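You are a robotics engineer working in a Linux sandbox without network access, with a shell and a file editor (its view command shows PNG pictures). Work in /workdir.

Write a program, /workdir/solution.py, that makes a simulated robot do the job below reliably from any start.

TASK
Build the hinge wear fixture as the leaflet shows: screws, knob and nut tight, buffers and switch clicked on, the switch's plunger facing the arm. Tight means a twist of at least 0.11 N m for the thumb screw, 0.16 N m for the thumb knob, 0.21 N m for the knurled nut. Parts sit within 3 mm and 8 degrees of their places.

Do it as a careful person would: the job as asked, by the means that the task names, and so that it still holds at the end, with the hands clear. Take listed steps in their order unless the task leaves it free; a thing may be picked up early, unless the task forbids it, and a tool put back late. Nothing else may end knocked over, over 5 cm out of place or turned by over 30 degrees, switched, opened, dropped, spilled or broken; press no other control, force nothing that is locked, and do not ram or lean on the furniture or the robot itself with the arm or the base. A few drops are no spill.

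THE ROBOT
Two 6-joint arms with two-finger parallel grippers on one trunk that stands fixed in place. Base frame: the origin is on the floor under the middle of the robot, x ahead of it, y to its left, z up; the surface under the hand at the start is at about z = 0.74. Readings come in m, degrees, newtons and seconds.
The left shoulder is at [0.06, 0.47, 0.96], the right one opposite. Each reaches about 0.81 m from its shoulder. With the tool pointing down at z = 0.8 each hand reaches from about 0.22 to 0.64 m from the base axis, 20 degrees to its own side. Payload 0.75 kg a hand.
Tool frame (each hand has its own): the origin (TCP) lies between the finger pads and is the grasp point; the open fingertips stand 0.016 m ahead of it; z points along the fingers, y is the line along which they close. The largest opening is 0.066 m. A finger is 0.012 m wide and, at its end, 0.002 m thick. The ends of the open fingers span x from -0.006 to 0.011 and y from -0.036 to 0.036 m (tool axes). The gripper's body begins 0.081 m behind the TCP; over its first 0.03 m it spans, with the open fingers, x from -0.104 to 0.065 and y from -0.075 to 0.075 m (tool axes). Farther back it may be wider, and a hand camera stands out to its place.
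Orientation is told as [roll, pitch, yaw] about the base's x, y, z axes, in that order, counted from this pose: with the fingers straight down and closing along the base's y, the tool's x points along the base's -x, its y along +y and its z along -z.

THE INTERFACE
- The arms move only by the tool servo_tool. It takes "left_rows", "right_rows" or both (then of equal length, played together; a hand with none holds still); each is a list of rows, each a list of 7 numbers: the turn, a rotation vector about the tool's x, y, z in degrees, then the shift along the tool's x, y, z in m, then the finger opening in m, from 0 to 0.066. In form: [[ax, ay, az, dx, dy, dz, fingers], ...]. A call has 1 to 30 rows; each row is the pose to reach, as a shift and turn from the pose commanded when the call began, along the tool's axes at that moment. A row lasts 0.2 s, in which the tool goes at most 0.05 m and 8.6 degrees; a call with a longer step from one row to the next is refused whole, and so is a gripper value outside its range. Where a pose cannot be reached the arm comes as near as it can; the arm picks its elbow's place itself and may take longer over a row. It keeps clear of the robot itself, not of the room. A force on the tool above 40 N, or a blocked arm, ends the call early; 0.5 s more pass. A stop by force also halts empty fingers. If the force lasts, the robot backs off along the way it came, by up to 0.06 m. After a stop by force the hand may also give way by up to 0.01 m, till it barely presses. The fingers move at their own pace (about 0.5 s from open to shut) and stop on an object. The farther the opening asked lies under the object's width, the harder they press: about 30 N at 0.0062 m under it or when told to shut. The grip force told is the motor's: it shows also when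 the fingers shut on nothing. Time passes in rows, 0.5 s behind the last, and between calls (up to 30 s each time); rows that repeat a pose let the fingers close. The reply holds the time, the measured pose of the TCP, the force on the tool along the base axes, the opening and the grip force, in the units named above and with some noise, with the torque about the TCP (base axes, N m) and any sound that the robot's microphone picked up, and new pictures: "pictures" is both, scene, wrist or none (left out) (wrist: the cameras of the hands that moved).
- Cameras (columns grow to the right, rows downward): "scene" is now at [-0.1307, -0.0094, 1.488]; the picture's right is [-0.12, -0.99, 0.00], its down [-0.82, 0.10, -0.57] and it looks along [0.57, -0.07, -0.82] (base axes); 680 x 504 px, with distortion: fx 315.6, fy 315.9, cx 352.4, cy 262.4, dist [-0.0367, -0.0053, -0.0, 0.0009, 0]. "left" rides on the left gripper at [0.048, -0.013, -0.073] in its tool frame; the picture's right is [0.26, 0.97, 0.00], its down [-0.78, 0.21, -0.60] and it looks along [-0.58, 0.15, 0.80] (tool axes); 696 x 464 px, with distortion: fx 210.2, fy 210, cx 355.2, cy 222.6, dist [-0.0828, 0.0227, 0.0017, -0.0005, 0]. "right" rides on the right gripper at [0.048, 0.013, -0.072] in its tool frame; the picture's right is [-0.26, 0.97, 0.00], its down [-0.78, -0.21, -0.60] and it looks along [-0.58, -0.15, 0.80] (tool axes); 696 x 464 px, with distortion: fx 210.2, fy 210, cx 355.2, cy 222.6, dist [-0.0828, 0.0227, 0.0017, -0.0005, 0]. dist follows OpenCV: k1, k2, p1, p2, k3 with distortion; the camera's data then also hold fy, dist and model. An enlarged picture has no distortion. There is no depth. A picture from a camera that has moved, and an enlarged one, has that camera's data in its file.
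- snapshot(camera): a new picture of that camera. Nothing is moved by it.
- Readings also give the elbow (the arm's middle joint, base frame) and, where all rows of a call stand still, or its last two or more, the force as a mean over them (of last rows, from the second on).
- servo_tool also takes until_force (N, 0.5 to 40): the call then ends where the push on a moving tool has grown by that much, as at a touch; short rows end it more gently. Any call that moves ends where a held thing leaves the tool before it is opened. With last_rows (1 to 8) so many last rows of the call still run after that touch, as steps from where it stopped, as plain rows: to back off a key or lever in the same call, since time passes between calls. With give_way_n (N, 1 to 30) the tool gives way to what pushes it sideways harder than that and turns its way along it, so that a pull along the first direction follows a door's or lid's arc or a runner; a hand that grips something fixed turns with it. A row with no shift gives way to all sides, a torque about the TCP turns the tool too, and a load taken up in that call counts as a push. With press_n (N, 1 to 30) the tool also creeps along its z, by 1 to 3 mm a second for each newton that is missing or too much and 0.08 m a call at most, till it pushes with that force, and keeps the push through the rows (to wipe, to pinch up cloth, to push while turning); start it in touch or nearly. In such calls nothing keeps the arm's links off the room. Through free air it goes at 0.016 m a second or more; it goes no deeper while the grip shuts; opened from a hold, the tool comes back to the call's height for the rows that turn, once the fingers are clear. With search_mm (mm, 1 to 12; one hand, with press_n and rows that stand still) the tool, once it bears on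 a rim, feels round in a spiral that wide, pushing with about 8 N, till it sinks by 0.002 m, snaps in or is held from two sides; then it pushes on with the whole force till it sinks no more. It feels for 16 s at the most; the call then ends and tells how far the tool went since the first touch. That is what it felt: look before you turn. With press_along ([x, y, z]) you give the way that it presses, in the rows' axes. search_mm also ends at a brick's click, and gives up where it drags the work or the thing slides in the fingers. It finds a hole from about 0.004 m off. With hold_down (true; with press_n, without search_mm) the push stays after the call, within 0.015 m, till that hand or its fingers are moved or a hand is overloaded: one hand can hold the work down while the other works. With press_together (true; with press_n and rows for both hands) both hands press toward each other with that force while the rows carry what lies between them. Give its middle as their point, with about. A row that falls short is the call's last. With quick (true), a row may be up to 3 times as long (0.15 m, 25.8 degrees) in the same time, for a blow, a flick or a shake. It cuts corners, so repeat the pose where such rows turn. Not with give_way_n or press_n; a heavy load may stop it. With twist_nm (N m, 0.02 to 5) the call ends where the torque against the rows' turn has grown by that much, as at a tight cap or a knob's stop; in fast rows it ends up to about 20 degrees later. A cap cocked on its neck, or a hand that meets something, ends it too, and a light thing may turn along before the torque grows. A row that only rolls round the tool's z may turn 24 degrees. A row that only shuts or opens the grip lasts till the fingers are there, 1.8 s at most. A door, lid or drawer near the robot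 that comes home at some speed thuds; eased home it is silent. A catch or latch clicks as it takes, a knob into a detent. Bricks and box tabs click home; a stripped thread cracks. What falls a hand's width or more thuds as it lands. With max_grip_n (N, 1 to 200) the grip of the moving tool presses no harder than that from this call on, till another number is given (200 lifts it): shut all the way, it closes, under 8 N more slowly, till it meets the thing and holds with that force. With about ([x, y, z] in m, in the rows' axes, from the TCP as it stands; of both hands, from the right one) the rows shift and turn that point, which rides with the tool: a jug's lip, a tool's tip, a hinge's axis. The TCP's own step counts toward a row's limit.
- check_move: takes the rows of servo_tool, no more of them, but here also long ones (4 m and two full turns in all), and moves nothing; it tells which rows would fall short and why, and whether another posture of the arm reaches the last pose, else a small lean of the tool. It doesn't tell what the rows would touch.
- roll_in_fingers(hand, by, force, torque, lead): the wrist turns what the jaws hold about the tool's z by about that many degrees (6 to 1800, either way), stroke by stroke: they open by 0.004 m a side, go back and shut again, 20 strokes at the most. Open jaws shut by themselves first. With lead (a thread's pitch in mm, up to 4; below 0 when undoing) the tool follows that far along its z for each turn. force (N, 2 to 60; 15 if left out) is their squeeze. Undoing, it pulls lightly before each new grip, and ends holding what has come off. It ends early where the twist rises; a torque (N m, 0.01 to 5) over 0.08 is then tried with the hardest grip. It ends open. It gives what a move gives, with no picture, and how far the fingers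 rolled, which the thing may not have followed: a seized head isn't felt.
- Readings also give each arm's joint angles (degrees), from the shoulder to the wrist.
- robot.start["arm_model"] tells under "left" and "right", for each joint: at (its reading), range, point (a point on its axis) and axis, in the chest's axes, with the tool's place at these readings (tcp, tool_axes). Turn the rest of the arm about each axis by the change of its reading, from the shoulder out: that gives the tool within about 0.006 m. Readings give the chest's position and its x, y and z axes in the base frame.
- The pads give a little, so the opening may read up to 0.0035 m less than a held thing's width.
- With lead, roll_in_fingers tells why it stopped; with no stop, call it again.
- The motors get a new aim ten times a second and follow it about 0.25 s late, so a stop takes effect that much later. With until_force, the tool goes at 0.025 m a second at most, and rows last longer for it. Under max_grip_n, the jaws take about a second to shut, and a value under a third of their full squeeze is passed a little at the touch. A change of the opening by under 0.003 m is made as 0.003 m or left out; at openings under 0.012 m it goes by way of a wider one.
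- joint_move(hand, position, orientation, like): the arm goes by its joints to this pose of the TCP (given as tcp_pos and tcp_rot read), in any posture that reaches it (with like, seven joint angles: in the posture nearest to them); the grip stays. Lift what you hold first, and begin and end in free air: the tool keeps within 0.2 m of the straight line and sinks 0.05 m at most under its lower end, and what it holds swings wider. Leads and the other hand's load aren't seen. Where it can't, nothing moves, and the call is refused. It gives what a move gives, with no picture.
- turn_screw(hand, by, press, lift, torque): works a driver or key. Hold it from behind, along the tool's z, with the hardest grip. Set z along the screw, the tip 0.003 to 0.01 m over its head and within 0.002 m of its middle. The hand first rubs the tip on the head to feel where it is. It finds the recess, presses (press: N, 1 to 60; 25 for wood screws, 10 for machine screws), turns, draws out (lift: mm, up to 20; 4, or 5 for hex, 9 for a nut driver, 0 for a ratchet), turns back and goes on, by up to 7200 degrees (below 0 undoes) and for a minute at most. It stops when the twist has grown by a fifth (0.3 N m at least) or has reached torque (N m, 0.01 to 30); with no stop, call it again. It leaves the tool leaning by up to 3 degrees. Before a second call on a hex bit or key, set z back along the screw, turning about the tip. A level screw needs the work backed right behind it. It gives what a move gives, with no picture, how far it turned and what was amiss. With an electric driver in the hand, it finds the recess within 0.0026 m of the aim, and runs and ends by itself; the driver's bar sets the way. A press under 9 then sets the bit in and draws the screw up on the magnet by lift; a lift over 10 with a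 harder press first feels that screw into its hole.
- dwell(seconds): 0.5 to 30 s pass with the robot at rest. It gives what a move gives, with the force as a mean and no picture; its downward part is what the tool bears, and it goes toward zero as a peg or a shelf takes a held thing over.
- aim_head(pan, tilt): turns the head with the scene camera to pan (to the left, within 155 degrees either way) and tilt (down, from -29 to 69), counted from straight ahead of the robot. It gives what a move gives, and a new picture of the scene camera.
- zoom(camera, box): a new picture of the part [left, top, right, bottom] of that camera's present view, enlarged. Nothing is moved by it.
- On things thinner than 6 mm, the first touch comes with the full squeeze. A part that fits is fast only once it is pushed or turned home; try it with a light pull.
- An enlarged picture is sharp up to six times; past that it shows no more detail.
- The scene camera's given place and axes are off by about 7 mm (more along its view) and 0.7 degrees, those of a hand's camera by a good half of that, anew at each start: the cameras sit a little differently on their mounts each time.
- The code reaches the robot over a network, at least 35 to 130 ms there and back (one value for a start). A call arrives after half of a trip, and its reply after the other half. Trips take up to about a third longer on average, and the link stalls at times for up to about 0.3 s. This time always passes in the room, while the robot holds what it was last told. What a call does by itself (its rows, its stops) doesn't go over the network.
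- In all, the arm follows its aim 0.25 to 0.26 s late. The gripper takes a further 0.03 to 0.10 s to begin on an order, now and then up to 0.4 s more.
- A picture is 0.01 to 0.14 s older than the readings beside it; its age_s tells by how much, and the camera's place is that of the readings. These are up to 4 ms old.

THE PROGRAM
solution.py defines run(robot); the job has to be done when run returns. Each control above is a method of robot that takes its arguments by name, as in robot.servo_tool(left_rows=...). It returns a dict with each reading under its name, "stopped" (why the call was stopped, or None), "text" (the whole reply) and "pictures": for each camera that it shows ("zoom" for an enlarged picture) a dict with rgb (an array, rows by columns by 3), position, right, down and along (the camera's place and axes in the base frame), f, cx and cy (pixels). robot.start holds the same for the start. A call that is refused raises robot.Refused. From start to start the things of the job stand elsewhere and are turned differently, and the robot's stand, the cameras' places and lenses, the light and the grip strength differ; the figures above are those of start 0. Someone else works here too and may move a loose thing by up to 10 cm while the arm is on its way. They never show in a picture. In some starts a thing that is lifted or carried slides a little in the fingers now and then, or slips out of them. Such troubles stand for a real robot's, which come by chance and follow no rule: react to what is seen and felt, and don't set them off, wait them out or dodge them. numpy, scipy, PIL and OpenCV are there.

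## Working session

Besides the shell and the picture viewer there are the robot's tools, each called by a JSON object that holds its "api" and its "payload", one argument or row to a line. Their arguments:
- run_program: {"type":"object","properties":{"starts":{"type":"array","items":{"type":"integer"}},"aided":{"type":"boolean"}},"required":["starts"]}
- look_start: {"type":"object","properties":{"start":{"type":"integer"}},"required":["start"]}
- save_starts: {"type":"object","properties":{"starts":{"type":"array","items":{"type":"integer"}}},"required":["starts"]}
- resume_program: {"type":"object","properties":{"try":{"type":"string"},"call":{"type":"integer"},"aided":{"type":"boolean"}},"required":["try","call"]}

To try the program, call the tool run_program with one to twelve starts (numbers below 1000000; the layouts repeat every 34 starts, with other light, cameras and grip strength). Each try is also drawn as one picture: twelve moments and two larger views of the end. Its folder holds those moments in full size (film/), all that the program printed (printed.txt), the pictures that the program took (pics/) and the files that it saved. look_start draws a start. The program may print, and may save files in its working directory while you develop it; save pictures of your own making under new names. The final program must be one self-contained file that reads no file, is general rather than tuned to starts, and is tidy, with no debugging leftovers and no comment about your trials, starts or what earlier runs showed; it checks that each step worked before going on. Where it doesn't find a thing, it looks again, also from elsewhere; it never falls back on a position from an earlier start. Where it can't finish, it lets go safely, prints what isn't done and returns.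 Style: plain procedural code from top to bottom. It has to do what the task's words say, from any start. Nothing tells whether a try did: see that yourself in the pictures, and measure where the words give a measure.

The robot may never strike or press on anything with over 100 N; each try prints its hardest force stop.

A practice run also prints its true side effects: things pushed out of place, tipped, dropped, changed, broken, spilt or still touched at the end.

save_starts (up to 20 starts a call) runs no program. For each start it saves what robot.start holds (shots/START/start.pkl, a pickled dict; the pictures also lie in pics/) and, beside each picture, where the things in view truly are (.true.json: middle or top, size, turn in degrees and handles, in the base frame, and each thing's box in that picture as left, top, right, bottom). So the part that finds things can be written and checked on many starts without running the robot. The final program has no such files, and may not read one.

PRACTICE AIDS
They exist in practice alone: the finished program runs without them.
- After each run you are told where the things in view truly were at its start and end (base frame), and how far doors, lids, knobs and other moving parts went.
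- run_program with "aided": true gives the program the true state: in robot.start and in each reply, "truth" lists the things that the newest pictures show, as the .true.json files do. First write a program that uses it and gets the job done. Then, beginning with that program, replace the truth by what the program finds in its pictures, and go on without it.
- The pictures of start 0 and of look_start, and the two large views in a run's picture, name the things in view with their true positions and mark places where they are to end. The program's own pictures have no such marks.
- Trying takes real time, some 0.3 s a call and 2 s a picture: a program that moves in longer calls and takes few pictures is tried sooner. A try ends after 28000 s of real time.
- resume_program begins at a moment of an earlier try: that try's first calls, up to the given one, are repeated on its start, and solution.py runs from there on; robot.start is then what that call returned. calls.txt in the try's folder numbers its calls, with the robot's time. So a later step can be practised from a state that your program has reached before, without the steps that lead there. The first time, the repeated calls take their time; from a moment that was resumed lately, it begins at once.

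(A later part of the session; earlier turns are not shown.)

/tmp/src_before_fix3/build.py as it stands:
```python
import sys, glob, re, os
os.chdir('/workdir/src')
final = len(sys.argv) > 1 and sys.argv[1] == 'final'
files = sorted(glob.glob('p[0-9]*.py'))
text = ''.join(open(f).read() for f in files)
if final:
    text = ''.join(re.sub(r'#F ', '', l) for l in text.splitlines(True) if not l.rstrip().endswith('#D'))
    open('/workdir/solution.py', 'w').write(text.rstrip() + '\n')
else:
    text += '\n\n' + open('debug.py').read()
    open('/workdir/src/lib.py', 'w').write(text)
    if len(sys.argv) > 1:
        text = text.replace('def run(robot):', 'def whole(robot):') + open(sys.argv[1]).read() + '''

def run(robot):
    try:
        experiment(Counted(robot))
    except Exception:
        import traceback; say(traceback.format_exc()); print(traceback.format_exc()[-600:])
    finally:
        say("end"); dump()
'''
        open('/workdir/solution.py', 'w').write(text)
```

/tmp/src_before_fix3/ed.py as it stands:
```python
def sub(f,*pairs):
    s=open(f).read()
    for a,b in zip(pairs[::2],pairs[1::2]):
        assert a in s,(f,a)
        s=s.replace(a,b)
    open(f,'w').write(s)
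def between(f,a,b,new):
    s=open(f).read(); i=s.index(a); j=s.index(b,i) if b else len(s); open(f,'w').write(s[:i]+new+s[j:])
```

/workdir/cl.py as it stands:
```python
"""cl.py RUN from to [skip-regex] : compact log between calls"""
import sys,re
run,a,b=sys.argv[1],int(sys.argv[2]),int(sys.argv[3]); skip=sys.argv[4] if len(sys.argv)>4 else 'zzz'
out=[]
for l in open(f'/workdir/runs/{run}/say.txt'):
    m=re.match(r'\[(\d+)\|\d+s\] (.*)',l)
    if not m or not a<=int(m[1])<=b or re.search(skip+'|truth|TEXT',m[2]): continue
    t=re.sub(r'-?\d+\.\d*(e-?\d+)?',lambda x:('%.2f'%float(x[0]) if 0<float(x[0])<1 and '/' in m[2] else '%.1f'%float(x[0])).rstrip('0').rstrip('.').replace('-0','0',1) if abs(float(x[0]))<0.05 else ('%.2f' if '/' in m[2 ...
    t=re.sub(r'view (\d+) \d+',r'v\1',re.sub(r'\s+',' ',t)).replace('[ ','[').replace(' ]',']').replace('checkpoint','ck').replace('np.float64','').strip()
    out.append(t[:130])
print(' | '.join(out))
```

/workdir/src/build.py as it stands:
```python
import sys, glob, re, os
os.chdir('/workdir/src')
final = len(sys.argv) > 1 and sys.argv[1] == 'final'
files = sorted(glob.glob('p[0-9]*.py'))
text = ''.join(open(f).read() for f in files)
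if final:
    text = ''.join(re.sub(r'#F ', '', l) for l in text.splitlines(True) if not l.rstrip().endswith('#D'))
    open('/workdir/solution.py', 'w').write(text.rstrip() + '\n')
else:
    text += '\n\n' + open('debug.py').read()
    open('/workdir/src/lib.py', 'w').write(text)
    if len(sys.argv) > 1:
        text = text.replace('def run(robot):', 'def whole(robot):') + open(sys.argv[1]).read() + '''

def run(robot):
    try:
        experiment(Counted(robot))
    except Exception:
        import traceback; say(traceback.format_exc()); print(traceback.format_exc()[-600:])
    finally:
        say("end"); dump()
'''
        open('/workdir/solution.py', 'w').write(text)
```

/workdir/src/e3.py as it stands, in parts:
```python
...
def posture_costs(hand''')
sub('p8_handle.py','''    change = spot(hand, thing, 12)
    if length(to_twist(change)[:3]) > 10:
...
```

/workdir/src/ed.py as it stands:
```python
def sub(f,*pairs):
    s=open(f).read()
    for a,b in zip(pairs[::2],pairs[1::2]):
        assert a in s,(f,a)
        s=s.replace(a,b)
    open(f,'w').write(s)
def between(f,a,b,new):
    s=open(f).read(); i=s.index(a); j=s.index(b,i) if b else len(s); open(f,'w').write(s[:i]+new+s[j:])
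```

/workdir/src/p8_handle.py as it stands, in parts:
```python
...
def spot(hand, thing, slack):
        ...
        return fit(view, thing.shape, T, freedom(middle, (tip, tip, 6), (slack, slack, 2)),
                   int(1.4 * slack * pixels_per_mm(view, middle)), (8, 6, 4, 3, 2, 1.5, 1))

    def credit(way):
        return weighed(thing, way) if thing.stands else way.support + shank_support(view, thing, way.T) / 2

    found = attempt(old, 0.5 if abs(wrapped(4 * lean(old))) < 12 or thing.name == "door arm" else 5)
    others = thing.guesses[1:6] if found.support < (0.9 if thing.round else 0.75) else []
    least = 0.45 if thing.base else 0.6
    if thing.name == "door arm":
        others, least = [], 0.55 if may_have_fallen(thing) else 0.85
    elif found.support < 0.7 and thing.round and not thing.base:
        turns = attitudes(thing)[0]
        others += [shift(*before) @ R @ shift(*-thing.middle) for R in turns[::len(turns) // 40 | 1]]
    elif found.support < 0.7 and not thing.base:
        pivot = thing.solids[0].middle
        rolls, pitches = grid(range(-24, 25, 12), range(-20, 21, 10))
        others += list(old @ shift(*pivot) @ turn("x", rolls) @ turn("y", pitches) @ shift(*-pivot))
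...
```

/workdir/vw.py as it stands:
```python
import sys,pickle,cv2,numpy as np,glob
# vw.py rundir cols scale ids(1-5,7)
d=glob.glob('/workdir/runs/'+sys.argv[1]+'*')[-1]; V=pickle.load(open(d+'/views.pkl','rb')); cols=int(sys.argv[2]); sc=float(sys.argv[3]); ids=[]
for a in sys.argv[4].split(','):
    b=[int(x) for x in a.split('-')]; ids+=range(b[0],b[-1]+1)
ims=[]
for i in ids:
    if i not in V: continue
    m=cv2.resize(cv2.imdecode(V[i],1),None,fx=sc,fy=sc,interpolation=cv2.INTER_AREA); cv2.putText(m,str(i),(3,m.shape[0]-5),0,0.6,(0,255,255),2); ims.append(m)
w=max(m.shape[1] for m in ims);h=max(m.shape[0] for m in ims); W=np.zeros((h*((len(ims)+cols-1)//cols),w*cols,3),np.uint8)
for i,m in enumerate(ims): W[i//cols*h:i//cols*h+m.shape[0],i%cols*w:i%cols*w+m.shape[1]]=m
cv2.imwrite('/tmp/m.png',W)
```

{"api": "run_program", "payload": {
  "starts": [32,66]
}}

```text
start 32: the program ran to its end; ended at 2298 s after 1241 calls; force stops 0; side effects: none; picture: runs/053_start32/film.png
truly, at the start (base frame, m): hinge fixture middle [0.505, 0.05, 0.775], turned -90.0 degrees; pin bracket middle [0.52, 0.307, 0.782], turned -124.0 degrees; thrust washer middle [0.381, 0.456, 0.758], turned -91.0 degrees; thrust bearing middle [0.312, 0.341, 0.747], turned -45.0 degrees; door arm middle [0.349, -0.05, 0.772], turned -108.0 degrees; flanged bush middle [0.32, 0.278, 0.749], turned 110.0 degrees; spacer sleeve middle [0.658, 0.312, 0.75], turned -14.0 degrees; top washer middle [0.381, 0.396, 0.758], turned -91.0 degrees; black load disc middle [0.419, -0.273, 0.746], turned 37.0 degrees; silver load disc middle [0.332, -0.229, 0.746], turned -72.0 degrees; gold load disc middle [0.494, -0.371, 0.746], turned 100.0 degrees; thumb screw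 middle [0.632, 0.182, 0.749], turned 2.0 degrees; thumb screw middle [0.522, 0.415, 0.749], turned -119.0 degrees; thumb knob middle [0.442, 0.555, 0.748], turned -30.0 degrees; knurled nut middle [0.567, -0.188, 0.748], turned 78.0 degrees; count switch middle [0.514, -0.192, 0.753], turned 74.0 degrees
truly, at the end (base frame, m): hinge fixture middle [0.401, 0.042, 0.775], turned -91.0 degrees; pin bracket middle [0.403, 0.139, 0.822], turned -91.0 degrees; thrust washer middle [0.403, 0.117, 0.787], turned -63.0 degrees; thrust bearing middle [0.403, 0.117, 0.796], turned 13.0 degrees; door arm middle [0.402, 0.033, 0.836], turned -92.0 degrees; flanged bush middle [0.403, 0.117, 0.814], turned 21.0 degrees; spacer sleeve middle [0.403, 0.117, 0.833], turned 16.0 degrees; black load disc middle [0.4, -0.042, 0.821], turned -70.0 degrees; silver load disc middle [0.4, -0.042, 0.833], turned -135.0 degrees; gold load disc middle [0.4, -0.042, 0.845], turned -6.0 degrees; thumb screw middle [0.423, 0.165, 0.787], turned -39.0 degrees; thumb screw middle [0.383, 0.166, 0.787], turned 174.0 degrees; thumb knob middle [0.402, 0.117, 0.856], turned -162.0 degrees; knurled nut middle [0.4, -0.042, 0.859], turned -104.0 degrees; count switch middle [0.448, 0.021, 0.8], turned -91.0 degrees; stop buffer middle [0.449, -0.087, 0.807], turned -4.0 degrees
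Setback: the bush is not where it was

start 66: the program ran to its end; ended at 2367 s after 1299 calls; force stops 0; side effects: none; picture: runs/053_start66/film.png
truly, at the start (base frame, m): hinge fixture middle [0.505, 0.05, 0.775], turned -90.0 degrees; pin bracket middle [0.52, 0.307, 0.782], turned -124.0 degrees; thrust washer middle [0.381, 0.456, 0.758], turned -91.0 degrees; thrust bearing middle [0.312, 0.341, 0.747], turned -45.0 degrees; door arm middle [0.349, -0.049, 0.772], turned -108.0 degrees; flanged bush middle [0.319, 0.278, 0.749], turned 110.0 degrees; spacer sleeve middle [0.658, 0.312, 0.75], turned -14.0 degrees; top washer middle [0.381, 0.396, 0.758], turned -91.0 degrees; black load disc middle [0.419, -0.273, 0.746], turned 38.0 degrees; silver load disc middle [0.332, -0.229, 0.746], turned -72.0 degrees; gold load disc middle [0.494, -0.371, 0.746], turned 100.0 degrees; thumb screw middle [0.632, 0.182, 0.749], turned 2.0 degrees; thumb screw middle [0.522, 0.415, 0.749], turned -119.0 degrees; thumb knob middle [0.441, 0.555, 0.748], turned -30.0 degrees; knurled nut middle [0.567, -0.187, 0.748], turned 78.0 degrees; count switch middle [0.514, -0.192, 0.753], turned 74.0 degrees
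truly, at the end (base frame, m): hinge fixture middle [0.401, 0.042, 0.775], turned -91.0 degrees; pin bracket middle [0.402, 0.14, 0.822], turned -90.0 degrees; thrust washer middle [0.402, 0.118, 0.787], turned -107.0 degrees; thrust bearing middle [0.403, 0.118, 0.796], turned -152.0 degrees; door arm middle [0.402, 0.034, 0.836], turned -91.0 degrees; flanged bush middle [0.403, 0.118, 0.814], turned 21.0 degrees; spacer sleeve middle [0.403, 0.118, 0.833], turned -91.0 degrees; top washer middle [0.403, 0.118, 0.845], turned 177.0 degrees; black load disc middle [0.4, -0.041, 0.821], turned -43.0 degrees; silver load disc middle [0.4, -0.041, 0.833], turned 150.0 degrees; gold load disc middle [0.4, -0.041, 0.845], turned -39.0 degrees; thumb screw middle [0.423, 0.165, 0.787], turned 14.0 degrees; thumb screw middle [0.383, 0.166, 0.787], turned -146.0 degrees; thumb knob middle [0.402, 0.118, 0.856], turned 94.0 degrees; knurled nut middle [0.4, -0.041, 0.859], turned -118.0 degrees; count switch middle [0.448, 0.022, 0.8], turned -91.0 degrees
Setback: stopped in row 6 (left hand): the held thing left the tool; the commanded pose is now the measured one
Setback: the bush does not sit on its seat
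```

```bash
cd /workdir; grep -n "FORCED" runs/053_*/say.txt; for s in 32 66; do a=$(grep "checkpoint mounted door arm" runs/053_start$s/say.txt | awk '{print $NF}'); b=$(grep "checkpoint mounted bush" runs/053_start$s/say.txt | awk '{print $NF}'); echo "== $s $a $b"; python cl.py 053_start$s $a $b 'settle|down |fixture|seat |base|lookout|hold gap|slipped'; done; python odd.py 053
```

```text
runs/053_start66/say.txt:1:[0|0s] FORCED
== 32 619 706
v91 check door arm 0.97/412 | check door arm [0.1 0.1 -0.2 0.3 -0.1 -0.3] | ck put door arm 619 | ck mounted door arm 619 | route bush left final tilt 0 0 grip [0 0 17.0] costs [0 0.5 0] | v92 spot bush 0.83/286 | spot [7.2 4.0 0.1] [141.8 110.8 0] at [321.7 271.1 9.4] 180.0 | route bush left [600.0 349.3 12.0] tilt 40.0 50.0 grip [0 0 10.0] costs [2.8 1.7 16.2] | v93 spot bush 0.79/346 | spot [0.1 -0.1 0.1] [0 0 0] at [321.7 271.0 9.5] 180.0 | v94 spot bush 0.84/423 | spot [-0.2 -0.3 0] [0 0 0] at [321.6 270.7 9.4] 180.0 | v95 hold bush 0.69/429 | v96 hold bush 0.84/427 | route bush left final tilt 30.0 60.0 grip [0 0 17.0] costs [0.6 6.7 0] | v97 spot bush 0.73/367 | spot [-2.6 0.5 -1.5] [-0.3 0 0.3] at [597.0 341.6 10.5] 90.0 | v98 spot bush 0.60/322 | SETBACK the bush is not where it was | ck setback 649 | view 99 table; missing [] weak [('bush', (1.1))] odd [('bush', 90, 12)] | goal [0 0 -90.0 400.0 30.0 0] 0.3 now [0 0 -92.0 400.3 33.5 0] 0.4 | route bush left final tilt 30.0 60.0 grip [0 0 17.0] costs [0.8 7.0 0] | v100 spot bush 0.74/224 | spot [1.5 0.4 -1.7] [-0.3 0 -0.2] at [597.0 341.7 10.3] 90.0 | v101 spot bush 0.61/322 | spot [-0.2 0 0.3] [-0.3 0 -0.1] at [596.9 341.7 10.6] 89.0 | v102 hold bush 0.74/238 | ck fetched bush 673 | v103 hold bush 0.97/237 | ck on bush 701 | v107 check bush 0.97/120 | check bush [0 -0.1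 0 -0.1 -0.2 0.5] | ck put bush 706 | ck mounted bush 706 | route sleeve left final tilt 10.0 10.0 grip [0 0 10.0] costs [0.1 1.4 0]
== 66 621 786
v94 check door arm 0.98/401 | check door arm [0.1 0 -0.2 -0.1 -0.7 -0.1] | ck put door arm 621 | ck mounted door arm 621 | route bush left [600.0 349.3 12.0] tilt 40.0 50.0 grip [0 0 10.0] costs [3.2 1.7 16.2] | v95 spot bush 0.86/259 | spot [0.2 0.4 -10.3] [179.9 6.7 0] at [321.6 271.8 -1.3] 0 | route bush left final tilt 0 0 grip [0 0 17.0] costs [0.1 0.5 0] | v96 spot bush 0.81/215 | spot [-0.1 0.3 -0.1] [0 0 0] at [321.5 272.1 -1.3] 0 | v97 spot bush 0.78/301 | spot [0.2 -0.4 -0.2] [0 0 0] at [321.8 271.7 -1.5] 0 | v98 hold bush 0.42/259 | ck fetched bush 635 | v99 hold bush 0.50/260 | ck on bush 653 | v103 check bush 0.88/216 | check bush [0 179.8 0.1 -0.4 0.3 28.1] | v105 check bush 0.82/217 | check bush [-0.1 -180.0 -0.1 -0.5 0.6 28.0] | v107 check bush 0.85/219 | check bush [-0.1 179.8 0.4 -0.5 0.4 28.0] | SETBACK the bush does not sit on its seat | ck setback 669 | view 108 table; missing [] weak [] odd [] | goal [0 0 -90.0 400.0 30.0 0] 0.3 now [0 0 -91.7 400.3 34.2 0] 0.4 | v110 check bush 0.79/258 | check bush [-0.3 179.9 -0.2 -0.7 0.8 28.1] | v112 check bush 0.81/220 | check bush [0 179.6 -0.6 -0.5 0.7 28.3] | v114 check bush 0.80/230 | check bush [-0.1 179.9 -0.6 -0.7 0.8 28.3] | route bush left [500.0 310.7 12.0] tilt 39.0 50.0 grip [0 0 10.0] costs [5.2 2.0 12.5] | v115 spot bush 0.78/189 | spot [-0.3 -0.1 0.1] [0.5 -0.4 0] at [403.1 109.3 84.3] 180.0 | v116 spot bush 0.82/236 | spot [0.2 -0.1 -0.3] [0 0 0] at [403.4 109.2 84.0] 180.0 | v117 hold bush 0.73/437 | v118 hold bush 0.78/434 | route bush left final tilt 40.0 50.0 grip [0 0 17.0] costs [1.7 2.4 0] | v119 spot bush 0.75/360 | spot [1.8 -0.2 -1.9] [0.5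 0 0.2] at [501.7 319.4 10.1] 89.0 | v120 spot bush 0.77/334 | spot [0.2 0.2 0.4] [-0.1 0 0.3] at [501.9 319.6 10.5] 89.0 | v121 hold bush 0.98/248 | ck fetched bush 736 | v122 hold bush 0.75/246 | ck on bush 759 | v126 check bush 0.84/172 | check bush [-0.4 0.6 0 -0.4 0.2 10.5] | ck put bush 764 | stir [-0.2 2.0] [11.0, -19.4, -3.8] | stir [-2.5 -1.6] [-8.6, 14.5, 1.6] | stir [0.5 1.7] [7.2, -13.1, -3.7] | stir [-2.9 0.8] [6.7, -3.8, -7.7] | stir [0.6 -0.8] [-15.5, 12.2, 1.8] | stir [-2.9 1.9] [14.3, -16.3, -7.2] | stir [0.7 -1.4] [-13.9, 18.6, 4.6] | stir [-0.4 2.2] [13.4, -18.6, -6.3] | stir [-1.8 -1.6] [-11.3, 16.9, 4.0] | stir [0.9 2.3] [8.0, -14.4, -6.4] | v128 check bush 0.99/106 | check bush [0 -0.2 0 -0.3 0.3 1.4] | ck mounted bush 786 | route sleeve left final tilt 10.0 10.0 grip [0 0 10.0] costs [0.1 1.4 0]
053_start32 [204, 154, 138, 45, 38, 40, 87, 33, 30, 107, 40, 38, 41, 98, 54, 46, 43] 
    390 v65 spot second screw 0.61/195 | 649 v98 spot bush 0.60/322 | 649 SB the bush is not where it was | 668 v101 spot bush 0.61/322
053_start66 [230, 132, 140, 39, 36, 44, 165, 35, 28, 98, 42, 34, 37, 95, 48, 45, 46] 
    187 SB stopped in row 6 (left hand): the held t | 396 v68 spot second screw 0.58/199 | 502 v70 check second screw 0.57/184 | 635 v98 hold bush 0.42/259 | 635 slip [0, 4, 0, 0, 0, -1] | 669 SB the bush does not sit on its seat | 740 slip [0, -4, 0, 0, 0, 0]
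```

```bash
cd /workdir; python vw.py 053_start32 4 0.5 97,98,100,101
```

```text
(no output)
```

View /tmp/m.png

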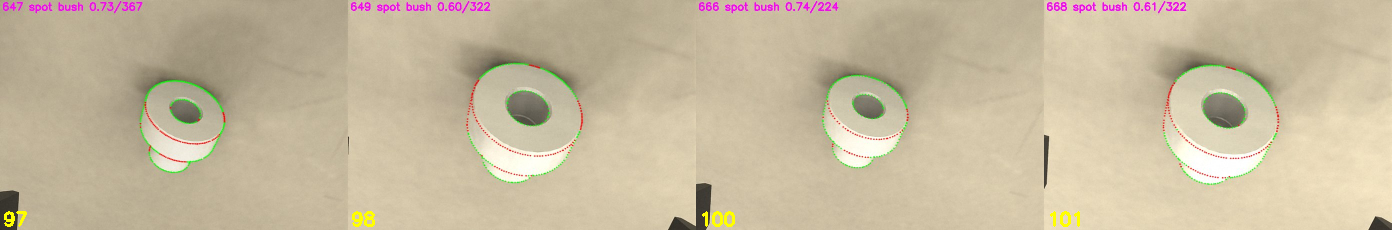

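```bash
cd /workdir/src; cat > e4.py <<'E'
from ed import *
sub('p8_handle.py','    least = 0.45 if thing.base else 0.6\n','    least = 0.45 if thing.base else 0.6 if slack > 3 else 0.5\n')
E
python e4.py; python build.py; python build.py final; cd ..; python -m py_compile solution.py && echo compiles; awk 'length>120' solution.py | wc -l; grep -nE "#D|#F|say\(|show\(|checkpoint|pickle|open\(|truth|aided|FORCED" solution.py; cp -r src bak/src_054; cp solution.py bak/solution_054.py; diff runs/052_start33/solution.py solution.py
```

```text
compiles
0
139c139
<         return shape + [solid(cylinder(hub, 0.3, low + 0.5)), mark(circle(hub, 0.3), -1), mark(circle(bore, 0.3), -1)]
---
>         return shape + [solid(cylinder(hub, 0.3, low + 0.5)), *(mark(circle(a, 0.3), -1) for a in (hub - 0.6, bore))]
180c180
<                   T=None, base=None, guesses=[], sought_at=[])
---
>                   upturned_weight=0.88, T=None, base=None, guesses=[], sought_at=[])
190c190
<     ring.height = height
---
>     ring.height, ring.upturned_weight = height, 1.25
1330a1331,1343
> def weighed(thing, found):
>     """The support of a fit, with allowance for the end of the thing whose edges are faint."""
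>     return found.support * (thing.upturned_weight if lean(found.T) > 135 else 1)
> 
> 
> def end_for_end(view, thing, T):
>     """The pose of a round thing turned over, so that it stays as high and its widest part looks the same."""
>     heights = thing.solids[0].points[:, 2]
>     turned = T @ shift(z=heights.min() + heights.max()) @ turn("y", 180)
>     sight, drop = moved(T, thing.middle) - view.T[:3, 3], moved(T, thing.middle) - moved(turned, thing.middle)
>     return shift(*sight * drop[2] / sight[2]) @ turned
> 
> 
1389c1402
<         return way.support + (-0.11 * (lean(way.T) > 135) if thing.stands else shank_support(view, thing, way.T) / 2)
---
>         return weighed(thing, way) if thing.stands else way.support + shank_support(view, thing, way.T) / 2
1393c1406
<     least = 0.45 if thing.base else 0.6
---
>     least = 0.45 if thing.base else 0.6 if slack > 3 else 0.5
1406,1408c1419,1420
<     if thing.name.endswith(("screw", "buffer")) and not thing.base:  # these look much the same from either end
<         heights = thing.solids[0].points[:, 2]
<         found = max(found, attempt(found.T @ shift(z=heights.min() + heights.max()) @ turn("y", 180), 3), key=credit)
---
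>     if thing.round and not thing.even and not thing.base:
>         found = max(found, attempt(end_for_end(view, thing, found.T), 3), key=credit)
1984c1996
<         if found.support < 0.85 and thing.round and not thing.even:
---
>         if thing.round and not thing.even:
1986c1998
<             found = upturned if upturned.support > found.support + 0.12 else found
---
>             found = upturned if weighed(thing, upturned) > found.support else found
```

{"api": "run_program", "payload": {
  "starts": [91,92,93,94,95,96,97,98,99,100,101,104]
}}

```text
start 91: the program ran to its end; ended at 2579 s after 1419 calls; force stops 0; side effects: none; picture: runs/054_start91/film.png
truly, at the start (base frame, m): hinge fixture middle [0.505, 0.15, 0.775], turned -90.0 degrees; pin bracket middle [0.634, 0.275, 0.782], turned -79.0 degrees; thrust washer middle [0.4, 0.596, 0.758], turned -83.0 degrees; thrust bearing middle [0.309, 0.601, 0.747], turned 23.0 degrees; door arm middle [0.353, 0.048, 0.772], turned -82.0 degrees; flanged bush middle [0.665, 0.467, 0.749], turned 159.0 degrees; spacer sleeve middle [0.343, 0.524, 0.75], turned 74.0 degrees; top washer middle [0.407, 0.536, 0.758], turned -83.0 degrees; black load disc middle [0.547, -0.172, 0.746], turned -62.0 degrees; silver load disc middle [0.636, 0.1, 0.746], turned 28.0 degrees; gold load disc middle [0.421, -0.113, 0.746], turned -18.0 degrees; thumb screw middle [0.296, 0.463, 0.749], turned 108.0 degrees; thumb screw middle [0.551, 0.468, 0.749], turned 57.0 degrees; thumb knob middle [0.331, 0.301, 0.748], turned 168.0 degrees; knurled nut middle [0.45, -0.226, 0.748], turned -153.0 degrees; count switch middle [0.498, -0.382, 0.753], turned 171.0 degrees
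truly, at the end (base frame, m): hinge fixture middle [0.465, 0.149, 0.775], turned -91.0 degrees; pin bracket middle [0.467, 0.246, 0.822], turned -91.0 degrees; thrust washer middle [0.467, 0.223, 0.787], turned -82.0 degrees; thrust bearing middle [0.466, 0.224, 0.796], turned 21.0 degrees; door arm middle [0.465, 0.14, 0.836], turned -92.0 degrees; flanged bush middle [0.467, 0.224, 0.814], turned 66.0 degrees; spacer sleeve middle [0.467, 0.224, 0.833], turned 90.0 degrees; top washer middle [0.467, 0.224, 0.845], turned -68.0 degrees; black load disc middle [0.462, 0.065, 0.821], turned 42.0 degrees; silver load disc middle [0.462, 0.065, 0.833], turned 86.0 degrees; gold load disc middle [0.462, 0.065, 0.845], turned -110.0 degrees; thumb screw middle [0.487, 0.272, 0.787], turned 40.0 degrees; thumb screw middle [0.447, 0.272, 0.787], turned 73.0 degrees; thumb knob middle [0.466, 0.224, 0.856], turned -171.0 degrees; knurled nut middle [0.462, 0.065, 0.859], turned -61.0 degrees; count switch middle [0.511, 0.128, 0.8], turned -91.0 degrees
Setback: the bracket is not where it was
Setback: stopped in row 4 (left hand): the held thing left the tool; the commanded pose is now the measured one

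start 92: the program ran to its end; ended at 2453 s after 1384 calls; force stops 0; side effects: none; picture: runs/054_start92/film.png
truly, at the start (base frame, m): hinge fixture middle [0.505, 0.15, 0.775], turned -90.0 degrees; pin bracket middle [0.508, 0.528, 0.782], turned -15.0 degrees; thrust washer middle [0.37, 0.545, 0.758], turned -90.0 degrees; thrust bearing middle [0.51, 0.443, 0.747], turned -18.0 degrees; door arm middle [0.349, 0.142, 0.772], turned -84.0 degrees; flanged bush middle [0.417, 0.508, 0.757], turned -168.0 degrees; spacer sleeve middle [0.557, 0.41, 0.75], turned 48.0 degrees; top washer middle [0.37, 0.485, 0.758], turned -90.0 degrees; black load disc middle [0.525, -0.063, 0.746], turned -95.0 degrees; silver load disc middle [0.596, -0.259, 0.746], turned 67.0 degrees; gold load disc middle [0.39, -0.128, 0.746], turned -74.0 degrees; thumb screw middle [0.32, 0.552, 0.749], turned 48.0 degrees; thumb screw middle [0.279, 0.146, 0.749], turned -156.0 degrees; thumb knob middle [0.331, 0.622, 0.748], turned 92.0 degrees; knurled nut middle [0.646, -0.095, 0.748], turned 119.0 degrees; count switch middle [0.319, -0.077, 0.753], turned 77.0 degrees
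truly, at the end (base frame, m): hinge fixture middle [0.461, 0.152, 0.775], turned -91.0 degrees; pin bracket middle [0.462, 0.249, 0.822], turned -91.0 degrees; thrust washer middle [0.462, 0.227, 0.787], turned -164.0 degrees; door arm middle [0.461, 0.144, 0.836], turned -91.0 degrees; flanged bush middle [0.462, 0.228, 0.814], turned 156.0 degrees; spacer sleeve middle [0.462, 0.228, 0.833], turned -42.0 degrees; top washer middle [0.462, 0.228, 0.845], turned -58.0 degrees; black load disc middle [0.459, 0.069, 0.821], turned -32.0 degrees; silver load disc middle [0.459, 0.07, 0.833], turned 158.0 degrees; gold load disc middle [0.459, 0.069, 0.845], turned -166.0 degrees; thumb screw middle [0.482, 0.275, 0.787], turned 87.0 degrees; thumb screw middle [0.442, 0.275, 0.791], turned -165.0 degrees; thumb knob middle [0.461, 0.227, 0.856], turned 25.0 degrees; knurled nut middle [0.46, 0.069, 0.859], turned 163.0 degrees; count switch middle [0.508, 0.132, 0.8], turned -91.0 degrees; stop buffer middle [0.51, 0.024, 0.807], turned -52.0 degrees
Setback: the black disc is not where it was

start 93: the program ran to its end; ended at 2414 s after 1316 calls; force stops 0; side effects: none; picture: runs/054_start93/film.png
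truly, at the start (base frame, m): hinge fixture middle [0.554, 0.138, 0.775], turned -106.0 degrees; pin bracket middle [0.578, 0.555, 0.782], turned 5.0 degrees; thrust washer middle [0.397, 0.526, 0.758], turned -89.0 degrees; thrust bearing middle [0.35, 0.227, 0.747], turned -81.0 degrees; door arm middle [0.385, 0.074, 0.772], turned -97.0 degrees; flanged bush middle [0.707, 0.413, 0.749], turned 54.0 degrees; spacer sleeve middle [0.641, 0.388, 0.75], turned -57.0 degrees; top washer middle [0.398, 0.466, 0.758], turned -89.0 degrees; black load disc middle [0.396, -0.226, 0.746], turned -157.0 degrees; silver load disc middle [0.462, -0.087, 0.746], turned -112.0 degrees; gold load disc middle [0.481, -0.161, 0.746], turned -59.0 degrees; thumb screw middle [0.283, 0.516, 0.749], turned -165.0 degrees; thumb screw middle [0.32, 0.047, 0.749], turned -62.0 degrees; thumb knob middle [0.562, 0.342, 0.748], turned 102.0 degrees; knurled nut middle [0.684, -0.263, 0.748], turned -38.0 degrees; count switch middle [0.49, -0.243, 0.753], turned -161.0 degrees
truly, at the end (base frame, m): hinge fixture middle [0.452, 0.14, 0.775], turned -93.0 degrees; pin bracket middle [0.456, 0.237, 0.822], turned -93.0 degrees; thrust washer middle [0.455, 0.215, 0.787], turned -45.0 degrees; thrust bearing middle [0.455, 0.215, 0.796], turned 52.0 degrees; door arm middle [0.452, 0.132, 0.836], turned -93.0 degrees; flanged bush middle [0.455, 0.216, 0.814], turned -71.0 degrees; spacer sleeve middle [0.455, 0.216, 0.833], turned 168.0 degrees; top washer middle [0.455, 0.216, 0.845], turned -59.0 degrees; black load disc middle [0.448, 0.057, 0.821], turned 110.0 degrees; silver load disc middle [0.448, 0.057, 0.833], turned 140.0 degrees; gold load disc middle [0.448, 0.057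, 0.845], turned 43.0 degrees; thumb screw middle [0.438, 0.264, 0.787], turned 88.0 degrees; thumb screw middle [0.478, 0.262, 0.787], turned 13.0 degrees; thumb knob middle [0.455, 0.215, 0.856], turned 28.0 degrees; knurled nut middle [0.448, 0.057, 0.859], turned 51.0 degrees; count switch middle [0.498, 0.118, 0.8], turned -93.0 degrees

start 94: the program ran to its end; ended at 2435 s after 1299 calls; force stops 0; side effects: none; picture: runs/054_start94/film.png
truly, at the start (base frame, m): hinge fixture middle [0.558, 0.077, 0.775], turned -104.0 degrees; pin bracket middle [0.64, 0.375, 0.782], turned 107.0 degrees; thrust washer middle [0.37, 0.495, 0.758], turned -90.0 degrees; thrust bearing middle [0.36, 0.607, 0.747], turned 178.0 degrees; door arm middle [0.346, 0.083, 0.772], turned 112.0 degrees; flanged bush middle [0.519, 0.432, 0.749], turned -69.0 degrees; spacer sleeve middle [0.52, 0.315, 0.75], turned 88.0 degrees; top washer middle [0.37, 0.435, 0.758], turned -90.0 degrees; black load disc middle [0.497, -0.216, 0.746], turned 176.0 degrees; silver load disc middle [0.343, -0.21, 0.746], turned -93.0 degrees; gold load disc middle [0.387, -0.082, 0.746], turned -99.0 degrees; thumb screw middle [0.305, 0.505, 0.749], turned 143.0 degrees; thumb screw middle [0.352, 0.263, 0.749], turned -30.0 degrees; thumb knob middle [0.477, 0.529, 0.748], turned -157.0 degrees; knurled nut middle [0.425, -0.158, 0.748], turned 113.0 degrees; count switch middle [0.578, -0.378, 0.753], turned 14.0 degrees
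truly, at the end (base frame, m): hinge fixture middle [0.399, 0.04, 0.775], turned -93.0 degrees; pin bracket middle [0.403, 0.137, 0.822], turned -93.0 degrees; thrust washer middle [0.402, 0.115, 0.787], turned -163.0 degrees; thrust bearing middle [0.402, 0.115, 0.796], turned 147.0 degrees; door arm middle [0.398, 0.029, 0.836], turned -93.0 degrees; flanged bush middle [0.402, 0.115, 0.814], turned -26.0 degrees; spacer sleeve middle [0.402, 0.115, 0.833], turned 124.0 degrees; top washer middle [0.402, 0.115, 0.845], turned -150.0 degrees; black load disc middle [0.394, -0.046, 0.821], turned 90.0 degrees; silver load disc middle [0.394, -0.045, 0.833], turned -154.0 degrees; gold load disc middle [0.394, -0.046, 0.845], turned -19.0 degrees; thumb screw middle [0.384, 0.164, 0.787], turned -174.0 degrees; thumb screw middle [0.424, 0.162, 0.787], turned 22.0 degrees; thumb knob middle [0.402, 0.116, 0.856], turned 106.0 degrees; knurled nut middle [0.394, -0.045, 0.859], turned -14.0 degrees; count switch middle [0.445, 0.018, 0.8], turned -93.0 degrees
Setback: stopped in row 6 (right hand): the held thing left the tool; the commanded pose is now the measured one
Setback: stopped in row 4 (right hand): the held thing left the tool; the commanded pose is now the measured one
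Setback: stopped in row 4 (right hand): the held thing left the tool; the commanded pose is now the measured one

start 95: the program ran to its end; ended at 2721 s after 1422 calls; force stops 1, the hardest at 40 N; side effects: none; picture: runs/054_start95/film.png
truly, at the start (base frame, m): hinge fixture middle [0.554, 0.012, 0.775], turned 93.0 degrees; pin bracket middle [0.568, 0.424, 0.782], turned 0.0 degrees; thrust washer middle [0.37, 0.395, 0.758], turned -90.0 degrees; thrust bearing middle [0.306, 0.327, 0.747], turned 104.0 degrees; door arm middle [0.345, -0.005, 0.772], turned -90.0 degrees; flanged bush middle [0.483, 0.443, 0.749], turned -86.0 degrees; spacer sleeve middle [0.357, -0.143, 0.75], turned 43.0 degrees; top washer middle [0.37, 0.335, 0.758], turned -90.0 degrees; black load disc middle [0.4, -0.542, 0.746], turned -151.0 degrees; silver load disc middle [0.331, -0.293, 0.746], turned 176.0 degrees; gold load disc middle [0.561, -0.404, 0.746], turned -54.0 degrees; thumb screw middle [0.429, 0.463, 0.749], turned 101.0 degrees; thumb screw middle [0.603, 0.234, 0.749], turned -147.0 degrees; thumb knob middle [0.51, 0.245, 0.748], turned 150.0 degrees; knurled nut middle [0.42, 0.115, 0.748], turned 61.0 degrees; count switch middle [0.41, -0.362, 0.753], turned -67.0 degrees
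truly, at the end (base frame, m): hinge fixture middle [0.421, 0.003, 0.775], turned 93.0 degrees; pin bracket middle [0.425, -0.094, 0.822], turned 93.0 degrees; thrust washer middle [0.424, -0.073, 0.787], turned 83.0 degrees; thrust bearing middle [0.424, -0.071, 0.796], turned -164.0 degrees; door arm middle [0.42, 0.014, 0.836], turned 92.0 degrees; flanged bush middle [0.424, -0.072, 0.814], turned -21.0 degrees; spacer sleeve middle [0.424, -0.072, 0.833], turned 119.0 degrees; top washer middle [0.424, -0.072, 0.845], turned 45.0 degrees; black load disc middle [0.418, 0.09, 0.821], turned -164.0 degrees; silver load disc middle [0.418, 0.089, 0.833], turned 113.0 degrees; gold load disc middle [0.418, 0.09, 0.845], turned 98.0 degrees; thumb screw middle [0.407, -0.12, 0.787], turned 135.0 degrees; thumb screw middle [0.447, -0.119, 0.787], turned -41.0 degrees; thumb knob middle [0.424, -0.072, 0.856], turned -140.0 degrees; knurled nut middle [0.418, 0.089, 0.859], turned 92.0 degrees; count switch middle [0.373, 0.021, 0.8], turned 93.0 degrees

start 96: the program ran to its end; ended at 2531 s after 1412 calls; force stops 0; side effects: none; picture: runs/054_start96/film.png
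truly, at the start (base frame, m): hinge fixture middle [0.505, 0.05, 0.775], turned -90.0 degrees; pin bracket middle [0.574, 0.297, 0.782], turned 176.0 degrees; thrust washer middle [0.37, 0.445, 0.758], turned -90.0 degrees; thrust bearing middle [0.568, 0.434, 0.747], turned 177.0 degrees; door arm middle [0.345, 0.035, 0.772], turned 72.0 degrees; flanged bush middle [0.303, 0.277, 0.749], turned -87.0 degrees; spacer sleeve middle [0.58, 0.371, 0.75], turned -22.0 degrees; top washer middle [0.37, 0.385, 0.758], turned -90.0 degrees; black load disc middle [0.317, -0.436, 0.746], turned -69.0 degrees; silver load disc middle [0.441, -0.295, 0.746], turned -173.0 degrees; gold load disc middle [0.553, -0.217, 0.746], turned -88.0 degrees; thumb screw middle [0.403, 0.487, 0.749], turned 52.0 degrees; thumb screw middle [0.482, 0.265, 0.749], turned 43.0 degrees; thumb knob middle [0.358, 0.188, 0.748], turned 7.0 degrees; knurled nut middle [0.544, -0.439, 0.748], turned -118.0 degrees; count switch middle [0.516, -0.16, 0.753], turned 178.0 degrees
truly, at the end (base frame, m): hinge fixture middle [0.396, 0.037, 0.775], turned -93.0 degrees; pin bracket middle [0.4, 0.133, 0.822], turned -93.0 degrees; thrust washer middle [0.399, 0.111, 0.787], turned -62.0 degrees; door arm middle [0.395, 0.025, 0.836], turned -94.0 degrees; flanged bush middle [0.4, 0.111, 0.814], turned -71.0 degrees; spacer sleeve middle [0.4, 0.111, 0.833], turned -63.0 degrees; top washer middle [0.4, 0.111, 0.845], turned -107.0 degrees; black load disc middle [0.39, -0.05, 0.821], turned 51.0 degrees; silver load disc middle [0.39, -0.05, 0.833], turned 153.0 degrees; gold load disc middle [0.39, -0.05, 0.845], turned 179.0 degrees; thumb screw middle [0.382, 0.16, 0.787], turned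 -51.0 degrees; thumb screw middle [0.422, 0.158, 0.787], turned 27.0 degrees; thumb knob middle [0.399, 0.111, 0.856], turned 28.0 degrees; knurled nut middle [0.391, -0.05, 0.859], turned -78.0 degrees; count switch middle [0.442, 0.014, 0.8], turned -93.0 degrees; stop buffer middle [0.439, -0.094, 0.807], turned -71.0 degrees

start 97: the program ran to its end; ended at 2536 s after 1365 calls; force stops 0; side effects: none; picture: runs/054_start97/film.png
truly, at the start (base frame, m): hinge fixture middle [0.59, 0.149, 0.775], turned -91.0 degrees; pin bracket middle [0.587, 0.388, 0.782], turned 67.0 degrees; thrust washer middle [0.366, 0.571, 0.758], turned -94.0 degrees; thrust bearing middle [0.464, 0.289, 0.747], turned 107.0 degrees; door arm middle [0.336, 0.221, 0.772], turned -86.0 degrees; flanged bush middle [0.424, 0.223, 0.749], turned -79.0 degrees; spacer sleeve middle [0.495, 0.468, 0.75], turned 78.0 degrees; top washer middle [0.362, 0.511, 0.758], turned -94.0 degrees; black load disc middle [0.331, -0.227, 0.746], turned 110.0 degrees; silver load disc middle [0.374, 0.033, 0.746], turned 172.0 degrees; gold load disc middle [0.43, -0.081, 0.746], turned 84.0 degrees; thumb screw middle [0.445, 0.381, 0.749], turned 131.0 degrees; thumb screw middle [0.339, 0.066, 0.749], turned -133.0 degrees; thumb knob middle [0.569, 0.523, 0.748], turned 107.0 degrees; knurled nut middle [0.395, -0.33, 0.748], turned 15.0 degrees; count switch middle [0.504, -0.204, 0.753], turned 75.0 degrees
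truly, at the end (base frame, m): hinge fixture middle [0.452, 0.147, 0.775], turned -91.0 degrees; pin bracket middle [0.453, 0.244, 0.822], turned -91.0 degrees; thrust washer middle [0.452, 0.221, 0.787], turned -38.0 degrees; thrust bearing middle [0.452, 0.221, 0.796], turned -38.0 degrees; door arm middle [0.452, 0.138, 0.836], turned -91.0 degrees; flanged bush middle [0.453, 0.222, 0.814], turned -159.0 degrees; spacer sleeve middle [0.453, 0.222, 0.833], turned -62.0 degrees; top washer middle [0.453, 0.222, 0.845], turned -173.0 degrees; black load disc middle [0.45, 0.064, 0.821], turned 4.0 degrees; silver load disc middle [0.45, 0.063, 0.833], turned -59.0 degrees; gold load disc middle [0.45, 0.063, 0.845], turned 127.0 degrees; thumb screw middle [0.474, 0.269, 0.787], turned 77.0 degrees; thumb screw middle [0.434, 0.27, 0.787], turned 18.0 degrees; thumb knob middle [0.452, 0.222, 0.856], turned 81.0 degrees; knurled nut middle [0.45, 0.063, 0.859], turned -131.0 degrees; count switch middle [0.499, 0.126, 0.8], turned -91.0 degrees

start 98: the program ran to its end; ended at 2253 s after 1210 calls; force stops 0; side effects: none; picture: runs/054_start98/film.png
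truly, at the start (base frame, m): hinge fixture middle [0.505, 0.05, 0.775], turned -90.0 degrees; pin bracket middle [0.539, 0.285, 0.782], turned -81.0 degrees; thrust washer middle [0.32, 0.442, 0.758], turned -92.0 degrees; thrust bearing middle [0.68, 0.37, 0.747], turned 45.0 degrees; door arm middle [0.323, 0.0, 0.772], turned -97.0 degrees; flanged bush middle [0.319, 0.531, 0.749], turned 88.0 degrees; spacer sleeve middle [0.307, 0.173, 0.75], turned -53.0 degrees; top washer middle [0.318, 0.382, 0.758], turned -92.0 degrees; black load disc middle [0.745, -0.289, 0.746], turned -124.0 degrees; silver load disc middle [0.558, -0.191, 0.746], turned -58.0 degrees; gold load disc middle [0.557, -0.325, 0.746], turned 41.0 degrees; thumb screw middle [0.469, 0.329, 0.749], turned -45.0 degrees; thumb screw middle [0.36, 0.412, 0.758], turned 82.0 degrees; thumb knob middle [0.505, 0.387, 0.748], turned 164.0 degrees; knurled nut middle [0.308, -0.345, 0.748], turned 141.0 degrees; count switch middle [0.399, -0.181, 0.753], turned 137.0 degrees
truly, at the end (base frame, m): hinge fixture middle [0.407, 0.043, 0.775], turned -92.0 degrees; pin bracket middle [0.41, 0.14, 0.822], turned -92.0 degrees; thrust washer middle [0.41, 0.118, 0.787], turned 101.0 degrees; thrust bearing middle [0.41, 0.118, 0.796], turned -55.0 degrees; door arm middle [0.407, 0.032, 0.836], turned -93.0 degrees; flanged bush middle [0.41, 0.118, 0.814], turned 20.0 degrees; spacer sleeve middle [0.41, 0.118, 0.833], turned -24.0 degrees; top washer middle [0.41, 0.118, 0.845], turned -79.0 degrees; black load disc middle [0.404, -0.042, 0.821], turned 172.0 degrees; silver load disc middle [0.404, -0.043, 0.833], turned 68.0 degrees; gold load disc middle [0.404, -0.042, 0.845],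 turned -20.0 degrees; thumb screw middle [0.432, 0.165, 0.787], turned -1.0 degrees; thumb screw middle [0.392, 0.167, 0.787], turned -42.0 degrees; thumb knob middle [0.409, 0.118, 0.856], turned 119.0 degrees; knurled nut middle [0.403, -0.042, 0.859], turned 6.0 degrees; count switch middle [0.453, 0.022, 0.8], turned -92.0 degrees
Setback: stopped in row 1 (right hand): the held thing left the tool; the commanded pose is now the measured one

start 99: the program ran to its end; ended at 2509 s after 1351 calls; force stops 0; side effects: none; picture: runs/054_start99/film.png
truly, at the start (base frame, m): hinge fixture middle [0.578, 0.111, 0.775], turned 87.0 degrees; pin bracket middle [0.575, 0.417, 0.782], turned 67.0 degrees; thrust washer middle [0.37, 0.495, 0.758], turned -90.0 degrees; thrust bearing middle [0.513, 0.517, 0.747], turned -144.0 degrees; door arm middle [0.313, 0.201, 0.772], turned 90.0 degrees; flanged bush middle [0.649, 0.302, 0.749], turned 163.0 degrees; spacer sleeve middle [0.459, 0.574, 0.75], turned -180.0 degrees; top washer middle [0.37, 0.435, 0.758], turned -90.0 degrees; black load disc middle [0.417, 0.06, 0.746], turned 167.0 degrees; silver load disc middle [0.381, -0.358, 0.746], turned -34.0 degrees; gold load disc middle [0.603, -0.343, 0.746], turned 158.0 degrees; thumb screw middle [0.49, 0.456, 0.749], turned -79.0 degrees; thumb screw middle [0.388, 0.158, 0.749], turned 92.0 degrees; thumb knob middle [0.306, 0.457, 0.748], turned -74.0 degrees; knurled nut middle [0.451, -0.141, 0.748], turned 83.0 degrees; count switch middle [0.417, -0.21, 0.753], turned 106.0 degrees
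truly, at the end (base frame, m): hinge fixture middle [0.409, 0.066, 0.775], turned 92.0 degrees; pin bracket middle [0.411, -0.032, 0.822], turned 92.0 degrees; thrust washer middle [0.411, -0.01, 0.787], turned -35.0 degrees; thrust bearing middle [0.411, -0.009, 0.796], turned -156.0 degrees; door arm middle [0.408, 0.076, 0.836], turned 91.0 degrees; flanged bush middle [0.41, -0.009, 0.814], turned 109.0 degrees; spacer sleeve middle [0.411, -0.01, 0.833], turned -42.0 degrees; top washer middle [0.411, -0.01, 0.845], turned -77.0 degrees; black load disc middle [0.406, 0.152, 0.821], turned -28.0 degrees; silver load disc middle [0.406, 0.151, 0.833], turned -76.0 degrees; gold load disc middle [0.406, 0.151, 0.845], turned 115.0 degrees; thumb screw middle [0.432, -0.057, 0.787], turned 118.0 degrees; thumb screw middle [0.392, -0.058, 0.787], turned -40.0 degrees; thumb knob middle [0.411, -0.01, 0.856], turned 95.0 degrees; knurled nut middle [0.406, 0.151, 0.859], turned -26.0 degrees; count switch middle [0.361, 0.084, 0.8], turned 91.0 degrees

start 100: the program ran to its end; ended at 2354 s after 1291 calls; force stops 0; side effects: none; picture: runs/054_start100/film.png
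truly, at the start (base frame, m): hinge fixture middle [0.505, 0.05, 0.775], turned -90.0 degrees; pin bracket middle [0.52, 0.307, 0.782], turned -124.0 degrees; thrust washer middle [0.381, 0.456, 0.758], turned -91.0 degrees; thrust bearing middle [0.312, 0.341, 0.747], turned -45.0 degrees; door arm middle [0.349, -0.05, 0.772], turned -108.0 degrees; flanged bush middle [0.32, 0.278, 0.749], turned 110.0 degrees; spacer sleeve middle [0.658, 0.312, 0.75], turned -14.0 degrees; top washer middle [0.381, 0.396, 0.758], turned -91.0 degrees; black load disc middle [0.419, -0.273, 0.746], turned 37.0 degrees; silver load disc middle [0.332, -0.229, 0.746], turned -72.0 degrees; gold load disc middle [0.494, -0.371, 0.746], turned 100.0 degrees; thumb screw middle [0.632, 0.182, 0.749], turned 2.0 degrees; thumb screw middle [0.522, 0.415, 0.749], turned -119.0 degrees; thumb knob middle [0.442, 0.555, 0.748], turned -30.0 degrees; knurled nut middle [0.567, -0.188, 0.748], turned 78.0 degrees; count switch middle [0.514, -0.192, 0.753], turned 74.0 degrees
truly, at the end (base frame, m): hinge fixture middle [0.403, 0.04, 0.775], turned -92.0 degrees; pin bracket middle [0.406, 0.137, 0.822], turned -92.0 degrees; thrust washer middle [0.405, 0.116, 0.787], turned -20.0 degrees; thrust bearing middle [0.405, 0.116, 0.796], turned -94.0 degrees; door arm middle [0.403, 0.031, 0.836], turned -92.0 degrees; flanged bush middle [0.406, 0.115, 0.814], turned -160.0 degrees; spacer sleeve middle [0.405, 0.115, 0.833], turned -18.0 degrees; top washer middle [0.405, 0.115, 0.845], turned -94.0 degrees; black load disc middle [0.4, -0.043, 0.821], turned -42.0 degrees; silver load disc middle [0.4, -0.043, 0.833], turned -62.0 degrees; gold load disc middle [0.4, -0.043,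 0.845], turned 144.0 degrees; thumb screw middle [0.427, 0.163, 0.787], turned 14.0 degrees; thumb screw middle [0.387, 0.164, 0.787], turned -133.0 degrees; thumb knob middle [0.405, 0.115, 0.856], turned -134.0 degrees; knurled nut middle [0.4, -0.044, 0.859], turned 168.0 degrees; count switch middle [0.449, 0.019, 0.8], turned -92.0 degrees
Setback: the switch is not where it was

start 101: the program ran to its end; ended at 2672 s after 1515 calls; force stops 0; side effects: none; picture: runs/054_start101/film.png
truly, at the start (base frame, m): hinge fixture middle [0.505, 0.0, 0.775], turned -90.0 degrees; pin bracket middle [0.54, 0.397, 0.782], turned 176.0 degrees; thrust washer middle [0.377, 0.38, 0.758], turned -91.0 degrees; thrust bearing middle [0.546, 0.259, 0.747], turned 13.0 degrees; door arm middle [0.345, -0.005, 0.772], turned -90.0 degrees; flanged bush middle [0.316, 0.246, 0.749], turned 42.0 degrees; spacer sleeve middle [0.305, 0.396, 0.75], turned -152.0 degrees; top washer middle [0.376, 0.32, 0.758], turned -91.0 degrees; black load disc middle [0.317, -0.17, 0.746], turned -88.0 degrees; silver load disc middle [0.337, -0.322, 0.746], turned -45.0 degrees; gold load disc middle [0.595, -0.286, 0.746], turned -50.0 degrees; thumb screw middle [0.479, 0.464, 0.749], turned 69.0 degrees; thumb screw middle [0.506, 0.205, 0.749], turned 94.0 degrees; thumb knob middle [0.293, -0.01, 0.748], turned 96.0 degrees; knurled nut middle [0.519, -0.42, 0.748], turned 4.0 degrees; count switch middle [0.46, -0.226, 0.753], turned 156.0 degrees
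truly, at the end (base frame, m): hinge fixture middle [0.428, 0.002, 0.775], turned -91.0 degrees; pin bracket middle [0.43, 0.099, 0.822], turned -91.0 degrees; thrust washer middle [0.429, 0.077, 0.787], turned -18.0 degrees; thrust bearing middle [0.429, 0.077, 0.796], turned 102.0 degrees; door arm middle [0.428, -0.009, 0.836], turned -92.0 degrees; flanged bush middle [0.43, 0.077, 0.814], turned 111.0 degrees; spacer sleeve middle [0.43, 0.077, 0.833], turned 156.0 degrees; top washer middle [0.43, 0.077, 0.845], turned -67.0 degrees; black load disc middle [0.425, -0.084, 0.821], turned -106.0 degrees; silver load disc middle [0.426, -0.084, 0.833], turned -64.0 degrees; gold load disc middle [0.426, -0.084, 0.845], turned -175.0 degrees; thumb screw middle [0.411, 0.125, 0.787], turned 164.0 degrees; thumb screw middle [0.451, 0.124, 0.787], turned 62.0 degrees; thumb knob middle [0.429, 0.077, 0.856], turned 87.0 degrees; knurled nut middle [0.426, -0.084, 0.859], turned 81.0 degrees; count switch middle [0.475, -0.019, 0.8], turned -91.0 degrees

start 104: the program ran to its end; ended at 2473 s after 1384 calls; force stops 0; side effects: none; picture: runs/054_start104/film.png
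truly, at the start (base frame, m): hinge fixture middle [0.589, 0.049, 0.775], turned -95.0 degrees; pin bracket middle [0.521, 0.291, 0.782], turned 161.0 degrees; thrust washer middle [0.373, 0.445, 0.758], turned -87.0 degrees; thrust bearing middle [0.636, 0.329, 0.747], turned 110.0 degrees; door arm middle [0.381, 0.179, 0.772], turned -13.0 degrees; flanged bush middle [0.498, 0.381, 0.749], turned -98.0 degrees; spacer sleeve middle [0.563, 0.361, 0.75], turned 126.0 degrees; top washer middle [0.376, 0.386, 0.758], turned -87.0 degrees; black load disc middle [0.571, -0.411, 0.746], turned 73.0 degrees; silver load disc middle [0.312, -0.212, 0.746], turned -45.0 degrees; gold load disc middle [0.376, -0.133, 0.746], turned 137.0 degrees; thumb screw middle [0.455, 0.027, 0.749], turned 55.0 degrees; thumb screw middle [0.303, 0.471, 0.749], turned 60.0 degrees; thumb knob middle [0.394, -0.016, 0.748], turned 90.0 degrees; knurled nut middle [0.531, -0.254, 0.748], turned -30.0 degrees; count switch middle [0.331, -0.296, 0.753], turned 88.0 degrees
truly, at the end (base frame, m): hinge fixture middle [0.397, 0.036, 0.775], turned -91.0 degrees; pin bracket middle [0.398, 0.133, 0.822], turned -91.0 degrees; thrust washer middle [0.398, 0.111, 0.787], turned -11.0 degrees; thrust bearing middle [0.398, 0.111, 0.796], turned 167.0 degrees; door arm middle [0.397, 0.025, 0.836], turned -92.0 degrees; flanged bush middle [0.398, 0.111, 0.814], turned 21.0 degrees; spacer sleeve middle [0.398, 0.111, 0.833], turned -145.0 degrees; top washer middle [0.398, 0.111, 0.845], turned -43.0 degrees; black load disc middle [0.395, -0.05, 0.821], turned -138.0 degrees; silver load disc middle [0.395, -0.05, 0.833], turned 44.0 degrees; gold load disc middle [0.395, -0.05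, 0.845], turned 45.0 degrees; thumb screw middle [0.418, 0.159, 0.787], turned 21.0 degrees; thumb screw middle [0.378, 0.159, 0.787], turned 165.0 degrees; thumb knob middle [0.398, 0.111, 0.856], turned -153.0 degrees; knurled nut middle [0.395, -0.05, 0.859], turned 14.0 degrees; count switch middle [0.443, 0.015, 0.8], turned -91.0 degrees
Setback: a place is out of reach
```

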